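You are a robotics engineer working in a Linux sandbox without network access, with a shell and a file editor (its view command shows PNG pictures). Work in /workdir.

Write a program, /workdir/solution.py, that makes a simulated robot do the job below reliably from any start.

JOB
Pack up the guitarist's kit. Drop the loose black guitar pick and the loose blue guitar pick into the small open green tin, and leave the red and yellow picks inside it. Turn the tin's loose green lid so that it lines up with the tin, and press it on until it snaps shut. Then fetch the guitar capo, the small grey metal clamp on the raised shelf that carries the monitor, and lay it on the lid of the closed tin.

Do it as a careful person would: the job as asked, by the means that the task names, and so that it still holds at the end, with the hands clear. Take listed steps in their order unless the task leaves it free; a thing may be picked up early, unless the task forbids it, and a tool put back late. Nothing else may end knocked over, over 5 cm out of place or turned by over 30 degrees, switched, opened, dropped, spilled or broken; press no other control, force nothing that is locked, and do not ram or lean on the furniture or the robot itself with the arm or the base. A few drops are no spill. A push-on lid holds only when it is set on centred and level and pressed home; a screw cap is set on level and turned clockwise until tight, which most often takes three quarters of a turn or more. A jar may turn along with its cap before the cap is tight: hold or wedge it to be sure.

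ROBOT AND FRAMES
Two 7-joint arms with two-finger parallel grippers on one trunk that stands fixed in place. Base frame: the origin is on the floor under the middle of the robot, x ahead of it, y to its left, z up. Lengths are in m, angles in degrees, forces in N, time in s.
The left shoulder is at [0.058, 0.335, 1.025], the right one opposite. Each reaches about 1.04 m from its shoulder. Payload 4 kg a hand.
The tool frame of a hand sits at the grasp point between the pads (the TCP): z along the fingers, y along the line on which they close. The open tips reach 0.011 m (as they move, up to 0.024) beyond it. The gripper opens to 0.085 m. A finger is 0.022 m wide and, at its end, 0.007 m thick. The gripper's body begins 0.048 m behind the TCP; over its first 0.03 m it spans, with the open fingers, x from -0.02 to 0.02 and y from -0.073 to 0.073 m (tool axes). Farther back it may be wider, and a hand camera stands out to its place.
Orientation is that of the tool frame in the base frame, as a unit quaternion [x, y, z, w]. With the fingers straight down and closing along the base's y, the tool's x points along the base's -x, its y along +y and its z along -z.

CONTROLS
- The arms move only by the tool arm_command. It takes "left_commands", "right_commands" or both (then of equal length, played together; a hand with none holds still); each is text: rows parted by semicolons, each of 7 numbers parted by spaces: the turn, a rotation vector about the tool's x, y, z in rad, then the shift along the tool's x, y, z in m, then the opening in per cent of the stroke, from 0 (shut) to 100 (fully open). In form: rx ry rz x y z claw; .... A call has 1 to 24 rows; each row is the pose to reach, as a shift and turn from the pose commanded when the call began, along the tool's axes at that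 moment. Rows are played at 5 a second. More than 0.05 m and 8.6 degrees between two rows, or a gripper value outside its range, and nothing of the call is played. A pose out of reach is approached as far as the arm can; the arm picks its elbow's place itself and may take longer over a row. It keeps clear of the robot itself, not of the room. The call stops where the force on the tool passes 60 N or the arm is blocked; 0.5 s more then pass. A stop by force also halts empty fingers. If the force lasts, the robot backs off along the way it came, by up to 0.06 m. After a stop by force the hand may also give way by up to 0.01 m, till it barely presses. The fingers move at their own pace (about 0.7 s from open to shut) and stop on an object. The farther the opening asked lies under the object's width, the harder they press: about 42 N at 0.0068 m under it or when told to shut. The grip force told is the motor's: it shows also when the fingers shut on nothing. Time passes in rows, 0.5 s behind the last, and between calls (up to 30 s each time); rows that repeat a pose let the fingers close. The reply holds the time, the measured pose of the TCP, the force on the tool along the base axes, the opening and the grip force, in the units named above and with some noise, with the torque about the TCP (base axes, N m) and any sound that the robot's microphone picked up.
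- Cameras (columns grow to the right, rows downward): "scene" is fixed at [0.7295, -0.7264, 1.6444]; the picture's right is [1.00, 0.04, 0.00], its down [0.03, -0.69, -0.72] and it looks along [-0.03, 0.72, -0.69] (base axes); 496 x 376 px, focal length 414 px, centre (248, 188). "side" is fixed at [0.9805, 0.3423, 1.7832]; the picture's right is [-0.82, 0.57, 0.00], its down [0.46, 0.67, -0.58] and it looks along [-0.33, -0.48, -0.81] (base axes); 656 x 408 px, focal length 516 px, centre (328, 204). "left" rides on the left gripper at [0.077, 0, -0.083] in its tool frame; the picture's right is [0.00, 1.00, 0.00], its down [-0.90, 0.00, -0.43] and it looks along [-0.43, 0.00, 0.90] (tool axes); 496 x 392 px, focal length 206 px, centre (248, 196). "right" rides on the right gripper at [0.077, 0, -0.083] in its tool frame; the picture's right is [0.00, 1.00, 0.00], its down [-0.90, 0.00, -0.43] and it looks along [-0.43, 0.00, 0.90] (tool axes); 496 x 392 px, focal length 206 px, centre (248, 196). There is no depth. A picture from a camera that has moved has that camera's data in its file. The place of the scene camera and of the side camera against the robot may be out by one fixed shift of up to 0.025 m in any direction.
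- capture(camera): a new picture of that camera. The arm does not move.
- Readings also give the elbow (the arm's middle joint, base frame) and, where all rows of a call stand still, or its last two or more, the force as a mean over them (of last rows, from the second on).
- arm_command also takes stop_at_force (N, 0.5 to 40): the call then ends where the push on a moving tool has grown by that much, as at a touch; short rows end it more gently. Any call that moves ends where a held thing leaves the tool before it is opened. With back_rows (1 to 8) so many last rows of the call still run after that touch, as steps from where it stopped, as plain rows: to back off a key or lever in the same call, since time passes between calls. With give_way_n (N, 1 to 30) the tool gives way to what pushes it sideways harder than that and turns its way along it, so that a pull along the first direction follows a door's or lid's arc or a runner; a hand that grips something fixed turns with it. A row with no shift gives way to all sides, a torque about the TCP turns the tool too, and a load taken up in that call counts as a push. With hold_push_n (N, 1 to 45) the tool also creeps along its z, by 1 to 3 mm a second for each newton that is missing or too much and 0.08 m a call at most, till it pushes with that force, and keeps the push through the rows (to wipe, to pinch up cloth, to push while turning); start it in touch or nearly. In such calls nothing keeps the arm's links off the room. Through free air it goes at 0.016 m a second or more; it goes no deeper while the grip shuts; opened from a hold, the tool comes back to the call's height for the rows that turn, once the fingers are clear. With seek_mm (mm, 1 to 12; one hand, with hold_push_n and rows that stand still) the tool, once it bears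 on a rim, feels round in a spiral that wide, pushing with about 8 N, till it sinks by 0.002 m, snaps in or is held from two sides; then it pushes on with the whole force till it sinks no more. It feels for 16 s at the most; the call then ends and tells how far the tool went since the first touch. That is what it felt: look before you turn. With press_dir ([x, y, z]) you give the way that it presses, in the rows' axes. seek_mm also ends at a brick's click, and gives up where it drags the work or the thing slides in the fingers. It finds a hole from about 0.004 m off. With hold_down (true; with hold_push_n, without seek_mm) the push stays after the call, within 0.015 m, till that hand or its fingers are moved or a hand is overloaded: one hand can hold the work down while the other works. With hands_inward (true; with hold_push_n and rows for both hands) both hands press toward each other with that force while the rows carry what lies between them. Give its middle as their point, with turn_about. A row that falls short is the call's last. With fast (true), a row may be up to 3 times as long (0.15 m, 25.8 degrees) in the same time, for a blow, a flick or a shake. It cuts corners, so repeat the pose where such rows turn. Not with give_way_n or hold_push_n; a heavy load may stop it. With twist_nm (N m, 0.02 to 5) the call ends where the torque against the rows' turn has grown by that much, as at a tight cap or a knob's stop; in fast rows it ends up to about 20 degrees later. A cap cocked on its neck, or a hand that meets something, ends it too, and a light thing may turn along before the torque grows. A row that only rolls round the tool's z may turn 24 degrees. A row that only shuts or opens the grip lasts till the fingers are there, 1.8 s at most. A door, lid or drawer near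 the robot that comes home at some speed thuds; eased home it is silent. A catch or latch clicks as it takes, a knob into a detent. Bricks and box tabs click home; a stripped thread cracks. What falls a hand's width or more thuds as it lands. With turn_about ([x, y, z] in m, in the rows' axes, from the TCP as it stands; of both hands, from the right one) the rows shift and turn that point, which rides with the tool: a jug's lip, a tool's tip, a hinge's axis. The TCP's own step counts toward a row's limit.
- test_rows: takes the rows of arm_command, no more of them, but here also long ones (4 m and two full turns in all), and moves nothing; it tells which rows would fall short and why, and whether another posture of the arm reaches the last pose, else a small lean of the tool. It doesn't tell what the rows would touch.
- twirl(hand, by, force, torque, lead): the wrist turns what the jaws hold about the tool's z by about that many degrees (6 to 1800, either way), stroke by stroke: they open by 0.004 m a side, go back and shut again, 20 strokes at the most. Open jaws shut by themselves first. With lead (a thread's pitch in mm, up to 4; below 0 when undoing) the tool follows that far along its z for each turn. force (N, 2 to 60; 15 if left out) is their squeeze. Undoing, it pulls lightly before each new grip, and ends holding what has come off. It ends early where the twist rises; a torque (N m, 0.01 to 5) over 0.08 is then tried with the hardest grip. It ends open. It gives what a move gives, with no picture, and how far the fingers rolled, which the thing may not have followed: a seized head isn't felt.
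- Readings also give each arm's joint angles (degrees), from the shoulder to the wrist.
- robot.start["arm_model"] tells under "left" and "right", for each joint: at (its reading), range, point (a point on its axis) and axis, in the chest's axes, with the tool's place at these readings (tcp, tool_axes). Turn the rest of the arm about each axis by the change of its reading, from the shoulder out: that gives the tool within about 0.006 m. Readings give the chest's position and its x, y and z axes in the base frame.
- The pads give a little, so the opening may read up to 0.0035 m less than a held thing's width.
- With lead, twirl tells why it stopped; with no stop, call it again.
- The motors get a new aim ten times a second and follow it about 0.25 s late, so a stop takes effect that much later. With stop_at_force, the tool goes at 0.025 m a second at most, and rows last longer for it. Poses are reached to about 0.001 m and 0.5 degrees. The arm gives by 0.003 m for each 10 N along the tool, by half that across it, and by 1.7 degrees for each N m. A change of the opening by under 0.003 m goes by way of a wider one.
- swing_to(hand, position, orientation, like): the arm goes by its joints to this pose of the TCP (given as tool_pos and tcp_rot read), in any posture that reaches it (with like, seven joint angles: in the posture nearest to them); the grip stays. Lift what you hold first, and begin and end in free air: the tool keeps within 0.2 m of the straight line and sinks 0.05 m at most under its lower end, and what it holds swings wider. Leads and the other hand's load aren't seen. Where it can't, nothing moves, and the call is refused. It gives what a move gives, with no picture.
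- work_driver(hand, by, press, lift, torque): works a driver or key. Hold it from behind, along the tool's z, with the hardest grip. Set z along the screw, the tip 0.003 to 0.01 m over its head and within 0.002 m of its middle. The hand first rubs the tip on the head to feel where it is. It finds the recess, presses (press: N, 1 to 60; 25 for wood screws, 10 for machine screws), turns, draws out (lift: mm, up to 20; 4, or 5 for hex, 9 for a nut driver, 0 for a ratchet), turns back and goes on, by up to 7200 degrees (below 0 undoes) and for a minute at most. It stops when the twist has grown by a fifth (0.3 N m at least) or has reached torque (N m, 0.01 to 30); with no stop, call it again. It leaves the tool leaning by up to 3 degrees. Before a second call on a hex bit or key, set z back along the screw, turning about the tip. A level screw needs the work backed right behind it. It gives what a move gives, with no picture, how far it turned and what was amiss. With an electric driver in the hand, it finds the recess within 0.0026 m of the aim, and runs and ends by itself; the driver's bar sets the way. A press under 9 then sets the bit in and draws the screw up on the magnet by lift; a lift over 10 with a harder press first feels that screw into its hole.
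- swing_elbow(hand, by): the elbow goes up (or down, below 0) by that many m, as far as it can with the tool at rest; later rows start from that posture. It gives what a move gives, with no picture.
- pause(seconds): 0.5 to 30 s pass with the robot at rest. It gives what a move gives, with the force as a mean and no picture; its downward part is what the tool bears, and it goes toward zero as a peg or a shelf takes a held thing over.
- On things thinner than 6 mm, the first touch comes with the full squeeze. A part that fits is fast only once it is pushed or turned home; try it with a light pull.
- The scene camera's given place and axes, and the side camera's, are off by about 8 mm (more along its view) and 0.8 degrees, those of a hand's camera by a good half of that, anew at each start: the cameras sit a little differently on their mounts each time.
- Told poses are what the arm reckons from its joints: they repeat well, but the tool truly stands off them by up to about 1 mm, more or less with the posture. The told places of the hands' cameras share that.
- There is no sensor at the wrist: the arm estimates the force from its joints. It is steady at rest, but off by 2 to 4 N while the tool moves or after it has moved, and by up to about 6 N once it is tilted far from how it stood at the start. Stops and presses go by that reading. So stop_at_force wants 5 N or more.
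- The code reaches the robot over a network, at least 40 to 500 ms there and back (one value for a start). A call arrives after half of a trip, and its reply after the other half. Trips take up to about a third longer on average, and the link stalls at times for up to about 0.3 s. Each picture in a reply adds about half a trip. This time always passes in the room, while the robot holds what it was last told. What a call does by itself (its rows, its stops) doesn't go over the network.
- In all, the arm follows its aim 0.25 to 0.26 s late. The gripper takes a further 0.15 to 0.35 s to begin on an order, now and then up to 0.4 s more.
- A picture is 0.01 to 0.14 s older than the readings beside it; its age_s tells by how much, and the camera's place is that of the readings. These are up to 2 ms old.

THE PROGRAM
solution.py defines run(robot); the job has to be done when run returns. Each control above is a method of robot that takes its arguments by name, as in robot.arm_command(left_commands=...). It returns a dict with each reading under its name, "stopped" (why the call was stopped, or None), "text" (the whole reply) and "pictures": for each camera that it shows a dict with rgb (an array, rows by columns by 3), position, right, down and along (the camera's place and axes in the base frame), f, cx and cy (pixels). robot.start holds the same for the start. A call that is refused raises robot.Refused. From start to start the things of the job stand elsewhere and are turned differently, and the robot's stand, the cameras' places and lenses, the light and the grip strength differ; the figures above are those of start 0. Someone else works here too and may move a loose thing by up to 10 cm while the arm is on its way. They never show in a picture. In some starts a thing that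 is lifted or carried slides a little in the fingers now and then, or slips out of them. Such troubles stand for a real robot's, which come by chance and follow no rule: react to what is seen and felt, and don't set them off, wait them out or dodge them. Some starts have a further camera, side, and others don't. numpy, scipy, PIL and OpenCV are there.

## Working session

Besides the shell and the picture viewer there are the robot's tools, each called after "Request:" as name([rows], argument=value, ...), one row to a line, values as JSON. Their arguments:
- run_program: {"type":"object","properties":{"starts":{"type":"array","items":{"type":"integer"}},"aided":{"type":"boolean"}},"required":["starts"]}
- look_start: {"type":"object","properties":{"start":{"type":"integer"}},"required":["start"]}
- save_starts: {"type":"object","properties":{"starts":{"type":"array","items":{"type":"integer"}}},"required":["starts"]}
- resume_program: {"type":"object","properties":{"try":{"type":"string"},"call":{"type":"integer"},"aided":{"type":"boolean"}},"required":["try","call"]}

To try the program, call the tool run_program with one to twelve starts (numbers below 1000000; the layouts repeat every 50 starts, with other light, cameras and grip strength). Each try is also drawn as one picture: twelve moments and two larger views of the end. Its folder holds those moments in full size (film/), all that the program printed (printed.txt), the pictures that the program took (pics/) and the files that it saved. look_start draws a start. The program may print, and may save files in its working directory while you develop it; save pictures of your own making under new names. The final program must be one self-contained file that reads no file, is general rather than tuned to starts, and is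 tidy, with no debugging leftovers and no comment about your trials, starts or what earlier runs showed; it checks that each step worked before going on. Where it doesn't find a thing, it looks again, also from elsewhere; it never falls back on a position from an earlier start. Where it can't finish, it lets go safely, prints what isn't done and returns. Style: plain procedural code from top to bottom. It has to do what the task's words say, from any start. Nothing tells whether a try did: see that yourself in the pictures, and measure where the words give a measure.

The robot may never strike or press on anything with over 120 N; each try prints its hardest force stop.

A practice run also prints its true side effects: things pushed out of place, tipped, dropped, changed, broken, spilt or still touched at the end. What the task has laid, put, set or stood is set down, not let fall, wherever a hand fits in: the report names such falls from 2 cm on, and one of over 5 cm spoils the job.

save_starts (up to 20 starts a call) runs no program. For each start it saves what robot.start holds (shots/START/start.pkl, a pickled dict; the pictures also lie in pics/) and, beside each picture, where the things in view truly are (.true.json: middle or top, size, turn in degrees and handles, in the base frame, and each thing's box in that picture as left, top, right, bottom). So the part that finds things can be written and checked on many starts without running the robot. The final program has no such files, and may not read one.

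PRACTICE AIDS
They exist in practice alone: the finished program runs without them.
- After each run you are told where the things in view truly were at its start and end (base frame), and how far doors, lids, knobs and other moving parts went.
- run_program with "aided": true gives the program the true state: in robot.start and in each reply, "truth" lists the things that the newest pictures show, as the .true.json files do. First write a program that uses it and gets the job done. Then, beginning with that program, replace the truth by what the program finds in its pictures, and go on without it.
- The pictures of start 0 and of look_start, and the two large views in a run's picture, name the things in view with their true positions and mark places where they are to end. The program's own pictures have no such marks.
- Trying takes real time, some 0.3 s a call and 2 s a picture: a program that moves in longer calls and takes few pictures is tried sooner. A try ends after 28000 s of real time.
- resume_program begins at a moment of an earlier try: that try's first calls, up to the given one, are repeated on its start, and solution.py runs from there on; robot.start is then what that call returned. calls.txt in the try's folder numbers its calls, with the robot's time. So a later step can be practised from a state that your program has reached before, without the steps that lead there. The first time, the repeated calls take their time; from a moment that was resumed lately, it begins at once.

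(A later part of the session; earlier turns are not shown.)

```bash
cd /workdir; ls; cat build.sh exp.sh; wc -l motion.py seeing.py job.py fake.py; cat motion.py
```

```text
__pycache__
aid.py
build.sh
cal.pkl
cal2.pkl
capo_stats.pkl
core.py
data.py
dbg.py
e1.py
e10.py
e11.py
e13.py
e14.py
e2.py
e3.py
e4.py
e5.py
e6.py
e7.py
e8.py
e9.py
ev.py
exp.sh
fake.py
fakevision.py
job.py
job_024.py
job_aided.py
lib0.py
lib1.py
lib2.py
log.sh
mont.py
motion.py
motion_024.py
motion_aided.py
mounts.pkl
o1.txt
o10.txt
o2.txt
o9.txt
old_solution.py
pics
res.sh
rows.pkl
runs
seeing.py
seeing_024.py
shots
show.py
sm.py
solution.py
start0
t1.py
t10.py
t11.py
t12.py
t13.py
t14.py
t15.py
t16.py
t17.py
t18.py
t19.py
t2.py
t20.py
t21.py
t22.py
t23.py
t24.py
t3.py
t4.py
t5.py
t6.py
t7.py
t8.py
t9.py
tab.py
tab2.py
tab3.py
tr.sh
truth.py
v
#!/bin/sh
cd /workdir
if [ "$1" = final ]; then cat motion.py seeing.py job.py | grep -v '#DEBUG$' | sed 's/#FINAL //' > solution.py
else cat motion.py fake.py seeing.py job.py > solution.py; fi
python3 -m py_compile solution.py && wc -l solution.py
#!/bin/sh
cd /workdir; cat motion.py fake.py seeing.py job.py $1 > solution.py; python3 -m py_compile solution.py
  260 motion.py
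  300 seeing.py
  637 job.py
   25 fake.py
 1222 total
"""Packs the guitarist's kit: two picks into the tin, the lid pressed on, the capo laid on top."""
import itertools

import cv2
import numpy as np
from scipy.spatial.transform import Rotation

# A thing's place is [x, y, z of its top, heading of its long axis]; metres and degrees.
DESK, SHELF = 0.82, 0.975
TIN = np.array([0.082, 0.062, 0.020])
LID = np.array([0.086, 0.066, 0.008])
BAR = np.array([0.070, 0.015, 0.016])
PICK_HEIGHT, TIN_FLOOR, CLOSED_TOP = 0.0012, DESK + 0.004, DESK + 0.022
CAPO_MIDDLE, CAPO_WIDTH = 0.0195, 0.048
SIZES = {'tin': TIN, 'lid': LID, 'closed tin': np.array([0.086, 0.066, 0.022]), 'black': (0.024, 0.02), 'blue': (0.024, 0.02)}
KEYS, KEYBOARD_LENGTH = DESK + 0.009, 0.44
WORK_AREA, WHOLE_DESK, SHELF_AREA = ((0.502, 0.92), (-0.35, 0.55)), ((0.502, 0.96), (-0.55, 0.55)), ((0.93, 1.10), (-0.55, 0.05))
CELL = 0.0015
# Ways to pinch a pick by its rim: turn from its axis, width, middle (toward the tip, to the left).
PINCHES = ((0, 0.0254, 0, 0), (66.3, 0.021, -0.00615, -0.00115), (-66.3, 0.021, -0.00615, 0.00115))
# Tall furniture round the work area (place, length and width): the rack with the shelf, the drawer unit.
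FURNITURE = [(np.array([1.125, 0, SHELF, 0]), (0.40, 2.0)), (np.array([0.975, 0.63, 0.985, 0]), (0.40, 0.50))]
# Poses from which the desk is seen (x, y, heading, lean); the first six cover all of it.
LOOKOUTS = ((0.47, 0.27, 0, 25), (0.58, 0.27, 0, 25), (0.68, 0.25, 0, 30), (0.47, -0.03, 0, 25), (0.58, -0.03, 0, 25), (0.68, -0.03, 0, 30),
            (0.50, 0.40, -20, 30), (0.52, 0.12, -30, 20), (0.68, 0.12, -15, 35), (0.52, -0.18, 25, 30), (0.70, -0.22, 15, 35),
            (0.72, -0.34, -10, 35))
LOOKOUT_HEIGHT = DESK + 0.135
SHELF_LOOKOUTS = ((0.84, -0.30), (0.87, -0.16), (0.88, -0.38))
# How far a tin that is out of reach is pulled nearer for each degree that it is turned.
PULL = 0.0015
# The way of the lid's low corner from the tin's: mm along both walls, mm up, and how far the lid is tipped.
HOOKING = ((-5, 10, 0), (-5, 5, 1), (-5, 0, 1), (-5, -3.5, 1), (-5, -3.5, 1), (-2, -3.5, 1), (1, -3.5, 1), (3.5, -3.5, 1),
           (3.7, -3.5, 0.8), (3.9, -3.5, 0.6), (4.1, -3.5, 0.4), (4.3, -3.5, 0.2), (4.5, -3.5, 0), (4.5, -3.5, 0))

SHOULDER = {'left': np.array([0.058, 0.335, 1.025]), 'right': np.array([0.058, -0.335, 1.025])}
WRIST_REACH = 0.712
FULL_GAP = 0.085
UP = np.array([0.0, 0.0, 1.0])

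state = {}


# ---------------------------------------------------------------- geometry

def unit(az):
    return np.array([np.cos(np.radians(az)), np.sin(np.radians(az)), 0.0])


def wrap(angle, period=360):
    return (angle + period / 2) % period - period / 2


def apart(a, b):
    return np.hypot(a[0] - b[0], a[1] - b[1])


def at_height(place, z):
    return np.array([place[0], place[1], z])


def bearing(hand, pos):
    return np.degrees(np.arctan2(pos[1] - SHOULDER[hand][1], pos[0] - SHOULDER[hand][0]))


def frame(az, lean):
    """Tool axes with the fingers leaning toward heading az, the camera on top and the jaws level."""
    z = unit(az) * np.sin(np.radians(lean)) - UP * np.cos(np.radians(lean))
    y = unit(az - 90)
    return np.column_stack([np.cross(y, z), y, z])


def tip_length(gap):
    """How far the fingertips stand out beyond the TCP; they move on an arc."""
    return np.sqrt(0.0572 ** 2 - (gap / 2 - 0.005) ** 2) - 0.0329


def toe(az, lean, gap):
    """From the TCP to the middle between the two lowest corners of the fingertips."""
    return frame(az, lean) @ [-0.011, 0, tip_length(gap)]


def reachable(hand, pos, az, lean):
    wrist = pos - 0.31 * frame(az, lean)[:, 2]
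    return np.linalg.norm(wrist - SHOULDER[hand]) < WRIST_REACH and abs(wrap(az - bearing(hand, pos))) < 140


def hand_points(gap):
    """Points on the outside of fingers, gripper, camera and wrist, in the tool frame."""
    points = []
    for back, outs, half in ((0, (0, 0.008), 0.011), (0.008, (0, 0.008), 0.011), (0.017, (0, 0.015), 0.0135),
                             (0.028, (0, 0.018), 0.0135), (0.039, (0, 0.014, 0.028), 0.02), (0.052, (0, 0.016, 0.033), 0.02)):
        points += [(x, side * (gap / 2 + out), tip_length(gap) - back) for x in (-half, 0, half) for out in outs for side in (-1, 1)]
    points += [(x, y, -0.05) for x in (-0.02, 0.02) for y in np.linspace(-0.07, 0.07, 7)]
    points += [(x, y, z) for x, z in ((0.096, -0.072), (0.108, -0.095)) for y in (-0.022, 0.022)]
    points += [(0.08, y, z) for y in (-0.045, 0.045) for z in (-0.14, -0.18)]
    points += [0.047 * unit(a) + z * UP for a in range(0, 360, 45) for z in (-0.09, -0.14, -0.19, -0.24)]
    return np.array(points)


def clearance(pos, az, lean, gap, boxes):
    """Least distance between the hand and upright boxes; negative inside one."""
    points = pos + hand_points(gap) @ frame(az, lean).T
    least = 1.0
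    for place, size in boxes:
        rel = points - place[:3]
        out = np.column_stack([abs(rel @ unit(place[3])) - size[0] / 2, abs(rel @ unit(place[3] + 90)) - size[1] / 2, rel[:, 2]])
        least = min(least, (np.linalg.norm(np.maximum(out, 0), axis=1) + np.minimum(out.max(axis=1), 0)).min())
    return least


def crowding(pos, az, lean, gap, but):
    """Cost of coming near the furniture or any known thing except the one named."""
    things = [(place, SIZES[name]) for name, place in state['places'].items() if name != but] + state['keyboard']
    return (max(0, 0.004 - clearance(pos, az, lean, gap, things)) * 1000
            + max(0, 0.015 - clearance(pos, az, lean, gap, FURNITURE)) * 200)


def outside(points, place, size):
    """How far points (x, y) lie outside a thing's footprint; negative inside."""
    rel = np.asarray(points)[..., :2] - place[:2]
    return np.maximum(abs(rel @ unit(place[3])[:2]) - size[0] / 2, abs(rel @ unit(place[3] + 90)[:2]) - size[1] / 2)


def desk_grid(z):
    return [np.array([x, y, z]) for x in np.arange(0.54, 0.85, 0.03) for y in np.arange(-0.2, 0.42, 0.03)]


def on_keys(point, margin):
    return any(outside(point, *box) < margin for box in state['keyboard'])


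def free_desk(point):
    """Whether a thing let go over this point would lie on the desk, beside the keyboard."""
    return point[0] > WORK_AREA[0][0] + 0.015 and not on_keys(point, 0.03)


def facing(place, az):
    """The direction of a thing's long axis that is nearest to az."""
    return az + wrap(place[3] - az, 180)


def around(place, reach):
    return (place[0] - reach, place[0] + reach), (place[1] - reach, place[1] + reach)


# ---------------------------------------------------------------- arms

def read(hand, what):
    return np.array(state['reply'][f'{hand}_{what}'])


def tool_pose(hand):
    return read(hand, 'tool_pos'), Rotation.from_quat(read(hand, 'tcp_rot')).as_matrix()


def adopt(hand, pos, axes):
    """Takes this as the pose that the hand was last told."""
    az = np.degrees(np.arctan2(axes[0, 1], -axes[1, 1]))
    lean = np.degrees(np.arctan2(axes[:, 2] @ unit(az), -axes[2, 2]))
    state[hand].update(pos=pos, axes=axes, lean=lean, az=bearing(hand, pos) + wrap(az - bearing(hand, pos)))


def play(hand, poses, **options):
    """Leads a hand through poses (position, axes); tells whether it got to the last one."""
    arm = state[hand]
    for first in range(0, len(poses), 24):
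        part = poses[first:first + 24]
        rows = [[*Rotation.from_matrix(arm['axes'].T @ axes).as_rotvec(), *(arm['axes'].T @ (pos - arm['pos'])),
                 min(100, arm['gap'] / 0.000851)] for pos, axes in part]
        text = ';'.join(' '.join(f'{value:.5f}' for value in row) for row in rows)
        state['reply'] = state['robot'].arm_command(**{f'{hand}_commands': text}, **options)
        trace(hand, part[-1], options)#DEBUG
        state['snapped'] |= 'snap' in state['reply']['text']
        pos, axes = tool_pose(hand)
        astray = np.linalg.norm(pos - part[-1][0]) > 0.012 or np.linalg.norm(axes - part[-1][1]) > 0.1
        if state['reply']['stopped'] or astray or 'hold_push_n' in options:
            if astray and not state['reply']['stopped']: say('ASTRAY')#DEBUG
            adopt(hand, pos, axes)
            return False
        adopt(hand, *part[-1])
    return True


def move(hand, pos=None, az=None, lean=None, gap=None, step=0.04, hold=0, **options):
    """Goes straight to a pose, of which what is left out stays; tells whether it got there."""
    arm = state[hand]
    start = np.array([*arm['pos'], arm['az'], arm['lean']])
    goal = np.array([*(arm['pos'] if pos is None else pos), arm['az'] if az is None else az, arm['lean'] if lean is None else lean])
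    goal[3] = bearing(hand, goal) + wrap(goal[3] - bearing(hand, goal))
    arm['gap'] = arm['gap'] if gap is None else gap
    change = goal - start
    count = int(np.ceil(max(0.5, np.linalg.norm(change[:3]) / step, np.linalg.norm(change[3:]) / 7.5)))
    way = [start + change * min(1, (i + 1) / count) for i in range(count + hold)]
    return play(hand, [(pose[:3], frame(*pose[3:])) for pose in way], **options)


def aim(hand, pos):
    """The pose to command so that the hand, with its present offset, ends over pos."""
    return pos + at_height(state[hand]['pos'] - read(hand, 'tool_pos'), 0)


def rise(hand, by, **options):
    return move(hand, state[hand]['pos'] + by * UP, **options)


def lift_clear(hand, z):
    """Raises an empty hand to at least this height."""
    for _ in range(2):
        if state[hand]['pos'][2] < z - 0.002:
            move(hand, at_height(state[hand]['pos'], z))


def feel_down(hand, pos, **options):
    """Sinks slowly toward pos until it touches; returns how far above pos it ended."""
    move(hand, pos, step=0.003, stop_at_force=5, **options)
    return read(hand, 'tool_pos')[2] - pos[2]


def park(hand):
    if not state[hand]['parked']:
        lift_clear(hand, DESK + 0.08)
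        move(hand, [0.40, 0.46 if hand == 'left' else -0.46, 1.10], 0, 15)
        state[hand]['parked'] = True


def travel(hand, pos, az, lean, gap):
    """Brings an empty hand to a pose over the desk, with the other arm out of the way."""
    park('right' if hand == 'left' else 'left')
    arm = state[hand]
    arm['parked'] = False
    if apart(arm['pos'], pos) > 0.03 or abs(wrap(arm['az'] - az)) > 25:
        lift_clear(hand, DESK + 0.07)
        if pos[2] < DESK + 0.07:
            move(hand, at_height(pos, DESK + 0.07), az, lean, gap)
    move(hand, pos, az, lean, gap, hold=1)


def carry(hand, pos, az, lean, holds, step=0.025):
    """Moves a held thing to a pose, going on after a stop while it is still held; tells whether it is."""
    for _ in range(4):
        if move(hand, pos, az, lean, step=step, hold=1) or not holds(hand):
            break
    return holds(hand)


def carry_over_desk(hand, pos, az, lean, holds, avoid):
    """Carries a thing at a level, by a way round the things to avoid where the straight one crosses them."""
    arm = state[hand]
    start, options = arm['pos'], []
    for via in [(start + pos) / 2] + desk_grid(pos[2]):
        way = np.concatenate([np.linspace(start, via, 20), np.linspace(via, pos, 20)])
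        lengths = np.linalg.norm(np.diff(way, axis=0), axis=1)
        over = sum(lengths[outside(way[1:], place, size) < 0.025].sum() for place, size in avoid)
        share = lengths[:19].sum() / max(lengths.sum(), 0.001)
        turn = wrap(arm['az'] - bearing(hand, start)) * (1 - share) + wrap(az - bearing(hand, pos)) * share
        pose = via, bearing(hand, via) + turn, arm['lean'] + share * (lean - arm['lean'])
        if not options or reachable(hand, *pose):
            options.append((lengths.sum() + 8 * over + 0.02 * bool(options), pose))
    detour = min(options, key=lambda option: option[0])
    return (detour is options[0] or carry(hand, *detour[1], holds)) and carry(hand, pos, az, lean, holds)
```

```bash
cd /workdir; cat seeing.py
```

```text
# ---------------------------------------------------------------- pictures

def make_view(picture, tool, gap):
    """A picture as brightness, greenness and blueness, with its camera in the frame of the tool."""
    red, green, blue = np.log(picture['rgb'].astype(np.float32) + 8).transpose(2, 0, 1)
    axes = np.column_stack([picture['right'], picture['down'], picture['along']])
    return {'image': np.dstack([(red + green + blue) / 3, green - red, blue - green]), 'hidden': 0, 'smooth': {},
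            'f': picture['f'], 'centre': np.array([picture['cx'], picture['cy']]) - 0.5, 'tool': tool, 'gap': gap,
            'eye': tool[1].T @ (np.array(picture['position']) - tool[0]), 'axes': tool[1].T @ axes}


def project(view, points):
    """Pixels of points given in the tool frame."""
    rel = (points - view['eye']) @ view['axes']
    return view['centre'] + view['f'] * rel[..., :2] / np.maximum(rel[..., 2:], 0.001)


def to_pixels(view, points, places):
    """Pixels of a thing's points (along it, to its left and maybe up) for each of several places."""
    x, y, z, heading = (column.reshape(-1, *[1] * (points.ndim - 1)) for column in np.transpose(places))
    cos, sin = np.cos(np.radians(heading)), np.sin(np.radians(heading))
    along, left, up = points[..., 0], points[..., 1], points[..., 2:].sum(axis=-1)
    world = np.stack([x + cos * along - sin * left, y + sin * along + cos * left, z + up], axis=-1)
    return project(view, (world - view['tool'][0]) @ view['tool'][1])


def sample(view, pixels, blur):
    """The smoothed picture at these pixels; NaN where it shows nothing."""
    if blur not in view['smooth']:
        view['smooth'][blur] = cv2.GaussianBlur(view['image'], (0, 0), blur) + view['hidden']
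    flat = np.clip(pixels, -9, 9999).reshape(len(pixels), -1, 2).astype(np.float32)
    values = cv2.remap(view['smooth'][blur], flat, None, cv2.INTER_LINEAR, borderValue=(np.nan,) * 3)
    return values.reshape(*pixels.shape[:-1], 3)


def hide(view, pixels):
    """Leaves the area spanned by these pixels out of a view."""
    hull = cv2.convexHull(np.round(pixels).astype(np.int32).reshape(-1, 2))
    covered = cv2.dilate(cv2.fillConvexPoly(np.zeros(view['image'].shape[:2], np.uint8), hull, 1), np.ones((5, 5)))
    view.update(hidden=view['hidden'] + np.where(covered, np.nan, 0).astype(np.float32)[..., None], smooth={})


def hide_gripper(view):
    tip, half = tip_length(view['gap']), view['gap'] / 2
    pad = [(x, half + out, tip - back) for x in (-0.011, 0.011) for out, back in ((0, 0), (0.008, 0), (0.015, 0.009), (0, 0.038), (0.02, 0.038))]
    links = [(x, y, z) for x in (-0.014, 0.02) for y, z in ((half + 0.002, tip - 0.036), (half + 0.031, tip - 0.038), (0.074, -0.07), (0.005, -0.09))]
    body = [(x, y, z) for x, z in ((0.02, -0.055), (0.04, -0.08)) for y in (0, 0.04)]
    for part in (pad, links, body):
        for side in (-1, 1):
            hide(view, project(view, np.array(part) * [1, side, 1]))


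def pieces(corners, length):
    """Cuts the line through these corners into pieces of about this length."""
    cuts = [np.linspace(a, b, 1 + max(1, round(np.linalg.norm(b - a) / length))) for a, b in zip(corners, corners[1:])]
    return np.concatenate([np.stack([cut[:-1], cut[1:]], axis=1) for cut in cuts])


def edge_steps(view, ends, blur):
    """Colour on the left minus colour on the right of line pieces, given by their ends in pixels."""
    along = ends[..., 1:, :] - ends[..., :1, :]
    left = along[..., ::-1] * [1, -1] / (np.linalg.norm(along, axis=-1, keepdims=True) + 1e-9) * max(1, blur)
    line = ends[..., :1, :] + along * np.linspace(0.1, 0.9, 5)[:, None]
    return (sample(view, line + left, blur) - sample(view, line - left, blur)).mean(axis=-2)


def any_contrast(steps):
    return np.linalg.norm(steps * [10, 20, 10], axis=-1)


def green_contrast(steps):
    return np.maximum(steps[..., 1], 0) * 30


def box_contrast(steps):
    """Mostly green against the ground; where the metal mirrors the desk, any edge has to do."""
    return green_contrast(steps) + any_contrast(steps) / 3


def edge_score(strengths):
    return np.nan_to_num(np.log1p(strengths ** 2), nan=0.7).mean(axis=-1)


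def best_fit(score, middle, spans, steps):
    """The numbers that score best: a grid on the blurred picture, then ever finer ones on the sharp picture."""
    steps = np.array(steps, float)
    counts = np.round(np.array(spans) / steps)
    for blur in (1.6, 0.8, 0.8, 0.8, 0.8, 0.8):
        lines = [mid + step * np.arange(-count, count + 1) for mid, step, count in zip(middle, steps, counts)]
        grid = np.stack(np.meshgrid(*lines), axis=-1).reshape(-1, len(lines))
        scores = np.concatenate([score(grid[first:first + 2000], blur) for first in range(0, len(grid), 2000)])
        middle, steps, counts = grid[scores.argmax()], steps * 0.5, np.minimum(counts, 2)
    return middle


def pad_edges(gap):
    """The visible edges of the finger pads, in the tool frame."""
    edges = (((10.4, 7, 0.8), (10.4, 1.5, 0.8), 3), ((8, 0, 0.8), (-8, 0, 0.8), 8), ((-10.4, 0, 4), (-10.4, 0, 34), 8),
             ((10.4, 7.7, 3), (10.4, 7.7, 34), 11), ((10.4, 2.2, 3), (10.4, 2.2, 34), 11))
    millimetres = np.concatenate([pieces(np.array([a, b]), length) for a, b, length in edges])
    one = millimetres * [0.001, 0.001, -0.001] + [0, gap / 2, tip_length(gap)]
    return np.concatenate([one, one * [1, -1, 1]])


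def fit_mount(views):
    """Shift and roll of a hand's camera on its mount, from where the finger pads appear."""
    def score(mounts, blur):
        total = 0
        for view in views:
            pixels = project(view, pad_edges(view['gap']) - mounts[:, None, None, :3]) - view['centre']
            pixels += np.radians(mounts[:, 3, None, None, None]) * pixels[..., ::-1] * [1, -1]
            total += edge_score(np.linalg.norm(8 * edge_steps(view, view['centre'] + pixels, blur), axis=-1))
        return total
    rough = best_fit(score, np.zeros(4), (0.016, 0.016, 0.018, 0), (0.0012, 0.0012, 0.002, 1))
    return best_fit(score, rough, (0.002, 0.002, 0.003, 1.6), (0.001, 0.001, 0.0015, 0.8))


def apply_mount(view, mount):
    view['eye'] = view['eye'] + mount[:3]
    view['axes'] = view['axes'] @ Rotation.from_rotvec([0, 0, np.radians(mount[3])]).as_matrix()
    hide_gripper(view)
    return view


# ---------------------------------------------------------------- finding things

def rectangle(size):
    return pieces(np.array([(1, 1), (-1, 1), (-1, -1), (1, -1), (1, 1)]) * size[:2] / 2, 0.008)


def pick_outline():
    arcs = (((0.0096, 0), 0.0031, (-66, 0, 66)), ((-0.0088, 0.0072), 0.0039, (66, 123, 180)), ((-0.0088, -0.0072), 0.0039, (180, 237, 294)))
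    corners = [middle + 1.06 * radius * unit(angle)[:2] for middle, radius, angles in arcs for angle in angles]
    return pieces(np.array(corners + corners[:1]), 0.006)


def capo_outline():
    """Edges of the bar, the frame, the lever and the two blocks, from the middle of the bar's top."""
    lines = (([(-7, 33), (-7, -31), (-3, -35.5), (3, -35.5), (7, -31), (7, 33), (5, 35.5), (-5, 35.5), (-7, 33)], 0),
             ([(9, -36.5), (22, -36.5), (31, -32), (36, -23)], -6), ([(12, -28), (24, -27)], -6),
             ([(37, 28), (41, 0)], -6), ([(27, 28), (31, 0)], -6),
             ([(25, 29), (39, 29), (39, 44), (25, 44), (25, 29)], 2), ([(20, -18), (36, -18), (36, -2), (20, -2), (20, -18)], 7))
    return np.concatenate([pieces(np.array([(*corner, up) for corner in corners]) / 1000, 0.012) for corners, up in lines])


def silhouette(view, outline, height, places):
    """An upright thing's outline in pixels: its top edge, or its foot where a wall shows."""
    top, foot = to_pixels(view, outline, places), to_pixels(view, outline, places - np.array([0, 0, height, 0]))
    along, down = top[..., 1, :] - top[..., 0, :], foot[..., 0, :] - top[..., 0, :]
    return np.where((along[..., 0] * down[..., 1] > along[..., 1] * down[..., 0])[..., None, None], foot, top)


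def fit_outline(view, outline, height, contrast, guess, spans, steps):
    """The place near the guess where the outline lies best on edges, and the colour steps along it."""
    def steps_at(places, blur):
        return edge_steps(view, silhouette(view, outline, height, places), blur)
    place = best_fit(lambda places, blur: edge_score(contrast(steps_at(places, blur))), guess, spans, steps)
    return place, steps_at(place[None], 1.6)[0]


def from_above(view, z, area):
    """The view on a level plane: grid points (x, y) over the area and their colours."""
    points = np.stack(np.meshgrid(np.arange(*area[0], CELL), np.arange(*area[1], CELL), indexing='ij'), axis=-1)
    return points, sample(view, to_pixels(view, points, [[0, 0, z, 0]])[0], 0.8)


def blurred(values, reach):
    """Local mean of a map over what is known of it."""
    known = cv2.GaussianBlur(np.isfinite(values).astype(np.float32), (0, 0), reach / CELL)
    return cv2.GaussianBlur(np.nan_to_num(values).astype(np.float32), (0, 0), reach / CELL) / np.maximum(known, 0.2)


def peaks(points, strength, least, spacing, count):
    """What a grid holds at the highest local maxima of a map."""
    strength = np.nan_to_num(strength).astype(np.float32)
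    top = (strength >= cv2.dilate(strength, np.ones((round(2 * spacing / CELL) + 1,) * 2))) & (strength > least)
    return points[top][np.argsort(-strength[top])[:count]]


def colours_at(view, points, place):
    """The colours of those points of a thing that can be seen."""
    colours = sample(view, to_pixels(view, points, place[None]), 0.8).reshape(-1, 3)
    return colours[np.isfinite(colours[:, 0])]


def sharp_edges(view, outline, place):
    return any_contrast(edge_steps(view, to_pixels(view, outline, place[None]), 0.8))[0]


def find_picks(view, z, area, least):
    """The black and blue picks that a view shows at this height, as (quality, name, place)."""
    outline, found = pick_outline(), []
    points, colours = from_above(view, z, area)
    spots = (blurred(colours, 0.003) - blurred(colours, 0.011)) * np.isfinite(colours)
    for seed in [seed for cue in (-spots[..., 0], spots[..., 1] + spots[..., 2]) for seed in peaks(points, cue, 0.08, 0.009, 40)]:
        place, steps = fit_outline(view, outline, 0, any_contrast, [*seed, z, 0], (0.006, 0.006, 0, 60), (0.002, 0.002, 1, 12))
        if np.mean(any_contrast(steps) > 0.7) < 0.7:
            continue
        # The outline nearly repeats every third of a turn about its centroid.
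        turned = [place + [*(0.0026 * (unit(place[3] + turn) - unit(place[3]))), turn] for turn in (0, 120, -120)]
        fits = [fit_outline(view, outline, 0, any_contrast, guess, (0.002, 0.002, 0, 8), (0.001, 0.001, 1, 4)) for guess in turned]
        place, steps = max(fits, key=lambda fit: edge_score(sharp_edges(view, outline, fit[0])))
        inside, around = (colours_at(view, np.multiply.outer(scales, outline), place) for scales in ((0.2, 0.45, 0.7), (1.5, 1.7)))
        if np.isnan(steps).mean() > 0.15 or min(len(inside), len(around)) < 10 or not area[0][0] < place[0] < area[0][1]:
            continue
        colour, ground = np.median(inside, axis=0), np.median(around, axis=0)
        unevenness = np.percentile(any_contrast(inside - colour), 80) + np.median(any_contrast(around - ground))
        quality = np.nanpercentile(any_contrast(steps), 15) / (unevenness + 0.3)
        if colour[1] > 0.15 or (colour[0] > ground[0] and colour[2] > 0):
            found.append((quality, 'blue', place))
        elif colour[1] > -0.35 and colour[2] > -0.55 and colour[0] < ground[0] + 0.1:
            found.append((quality, 'black', place))
    return [pick for pick in found if pick[0] > least]


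def fit_box(view, name, guess, spans, steps, least_seen):
    """The green box near a guess, as a list of one (quality, name, place) or of none."""
    place, steps = fit_outline(view, rectangle(SIZES[name]), SIZES[name][2], box_contrast, guess, spans, steps)
    seen, good, green = np.isfinite(steps[:, 1]).mean(), (box_contrast(steps) > 1.3).mean(), (green_contrast(steps) > 1.3).mean()
    return [(good, name, place)] if seen > least_seen and good > 0.84 * seen and green > 0.55 * seen else []


def find_boxes(view):
    """The open tin, told by its red and yellow picks, and the lid or the closed tin."""
    points, colours = from_above(view, DESK + 0.012, np.add(WORK_AREA, (-0.06, 0.02)))
    known = np.isfinite(colours[..., 1])
    if known.mean() < 0.01:
        return []
    vivid = blurred(np.maximum(-colours[..., 1], -colours[..., 2]), 0.003) > 0.55
    green = blurred(colours[..., 1], 0.002) > np.percentile(colours[known, 1], 35) + 0.13
    found = []
    for seed in peaks(points, blurred(known & (green | vivid), 0.018), 0.45, 0.03, 6):
        name = 'tin' if (known & vivid)[np.linalg.norm(points - seed, axis=-1) < 0.038].any() else state['cover']
        box = fit_box(view, name, [*seed, DESK + SIZES[name][2], 0], (0.024, 0.024, 0, 90), (0.003, 0.003, 1, 5), 0.65)
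        if not box and state['cover'] == 'lid' and state['lid_handled']:
            box = fit_box(view, 'lid', [*seed, DESK + 0.021, 0], (0.03, 0.03, 0.007, 90), (0.003, 0.003, 0.007, 5), 0.65)
        found += box
    return found


def key_patches(view):
    """The points (x, y) of each large bluish and busy patch on the desk."""
    points, colours = from_above(view, KEYS, WORK_AREA)
    busy = blurred(abs(colours[..., 0] - blurred(colours[..., 0], 0.004)), 0.008) > 0.13
    keys = busy & (blurred(colours[..., 2], 0.004) > -0.05) & (blurred(colours[..., 1], 0.004) < 0.04)
    count, labels = cv2.connectedComponents(cv2.morphologyEx(keys.astype(np.uint8), cv2.MORPH_OPEN, np.ones((21, 21))))
    patches = [points[labels == label] for label in range(1, count)]
    return [patch for patch in patches if len(patch) * CELL ** 2 > 0.006]


def find_keyboard(views):
    """The keyboard, of which the left end shows, as a list of one (place, size) or of none."""
    patches = [patch for view in views for patch in key_patches(view)]
    if not patches:
        return []
    patch = max(patches, key=len)
    (near, _), (far, left) = patch.min(axis=0), patch.max(axis=0)
    return [(np.array([(near + far) / 2, left - KEYBOARD_LENGTH / 2, KEYS, 0]), (far - near, KEYBOARD_LENGTH))]


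def outline_guesses(view, outline, z, area):
    """Places where an outline lies on edges, out of a whole area and all headings."""
    points, colours = from_above(view, z, area)
    slope_x, slope_y = np.gradient(cv2.GaussianBlur(colours, (0, 0), 0.7), axis=(0, 1))
    edges = [np.log1p(np.minimum(any_contrast(2 * (slope_y * x - slope_x * y)), 3) ** 2) for x, y, _ in map(unit, range(0, 180, 10))]
    edges = [np.pad(cv2.GaussianBlur(np.nan_to_num(edge, nan=0.7).astype(np.float32), (0, 0), 0.8), 45) for edge in edges]
    rows, columns = points.shape[:2]
    totals = np.zeros((72, rows, columns), np.float32)
    for turn, total in enumerate(totals):
        for a, b in outline[..., :2] @ np.array([unit(5 * turn)[:2], unit(5 * turn + 90)[:2]]):
            row, column = np.round((a + b) / 2 / CELL).astype(int) + 45
            total += edges[round(np.degrees(np.arctan2(*(b - a)[::-1])) / 10) % 18][row:row + rows, column:column + columns]
    places = np.dstack([points, np.full((rows, columns), z), 5 * totals.argmax(axis=0)])
    return peaks(places, totals.max(axis=0), len(outline), 0.008, 40)


def find_capo(view, z, area):
    """The capo, either side up, with its bar's top at this height; its heading is from the bar to the frame."""
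    bar = np.array([(across - CAPO_MIDDLE, along) for across in (-0.003, 0, 0.003) for along in np.linspace(-0.028, 0.028, 29)])
    dim, found = np.median(view['image'][..., 0]) - 0.35, []
    for side in (1, -1):
        outline = (capo_outline() - [CAPO_MIDDLE, 0, 0]) * [1, side, 1]
        for guess in outline_guesses(view, outline, z, area):
            place, _ = fit_outline(view, outline, 0, any_contrast, guess, (0.004, 0.004, 0, 4), (0.002, 0.002, 1, 2))
            colours = colours_at(view, bar, place)
            if len(colours) < 40:
                continue
            grey, roughness = np.median(colours, axis=0), np.percentile(abs(np.diff(colours[:, 0])), 80)
            quality = edge_score(np.minimum(sharp_edges(view, outline, place), 3))
            space_bar = on_keys(place, 0) and grey[0] < dim
            if quality > 1.48 and roughness < 0.2 and -0.2 < grey[1] < 0.01 and grey[2] > -0.22 and not space_bar:
                found.append((quality, 'capo', place))
    return found


def best(found, name):
    """The place of the surest sighting of a thing, or None."""
    sightings = [sighting for sighting in found if sighting[1] == name]
    return max(sightings, key=lambda sighting: sighting[0])[2] if sightings else None
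```

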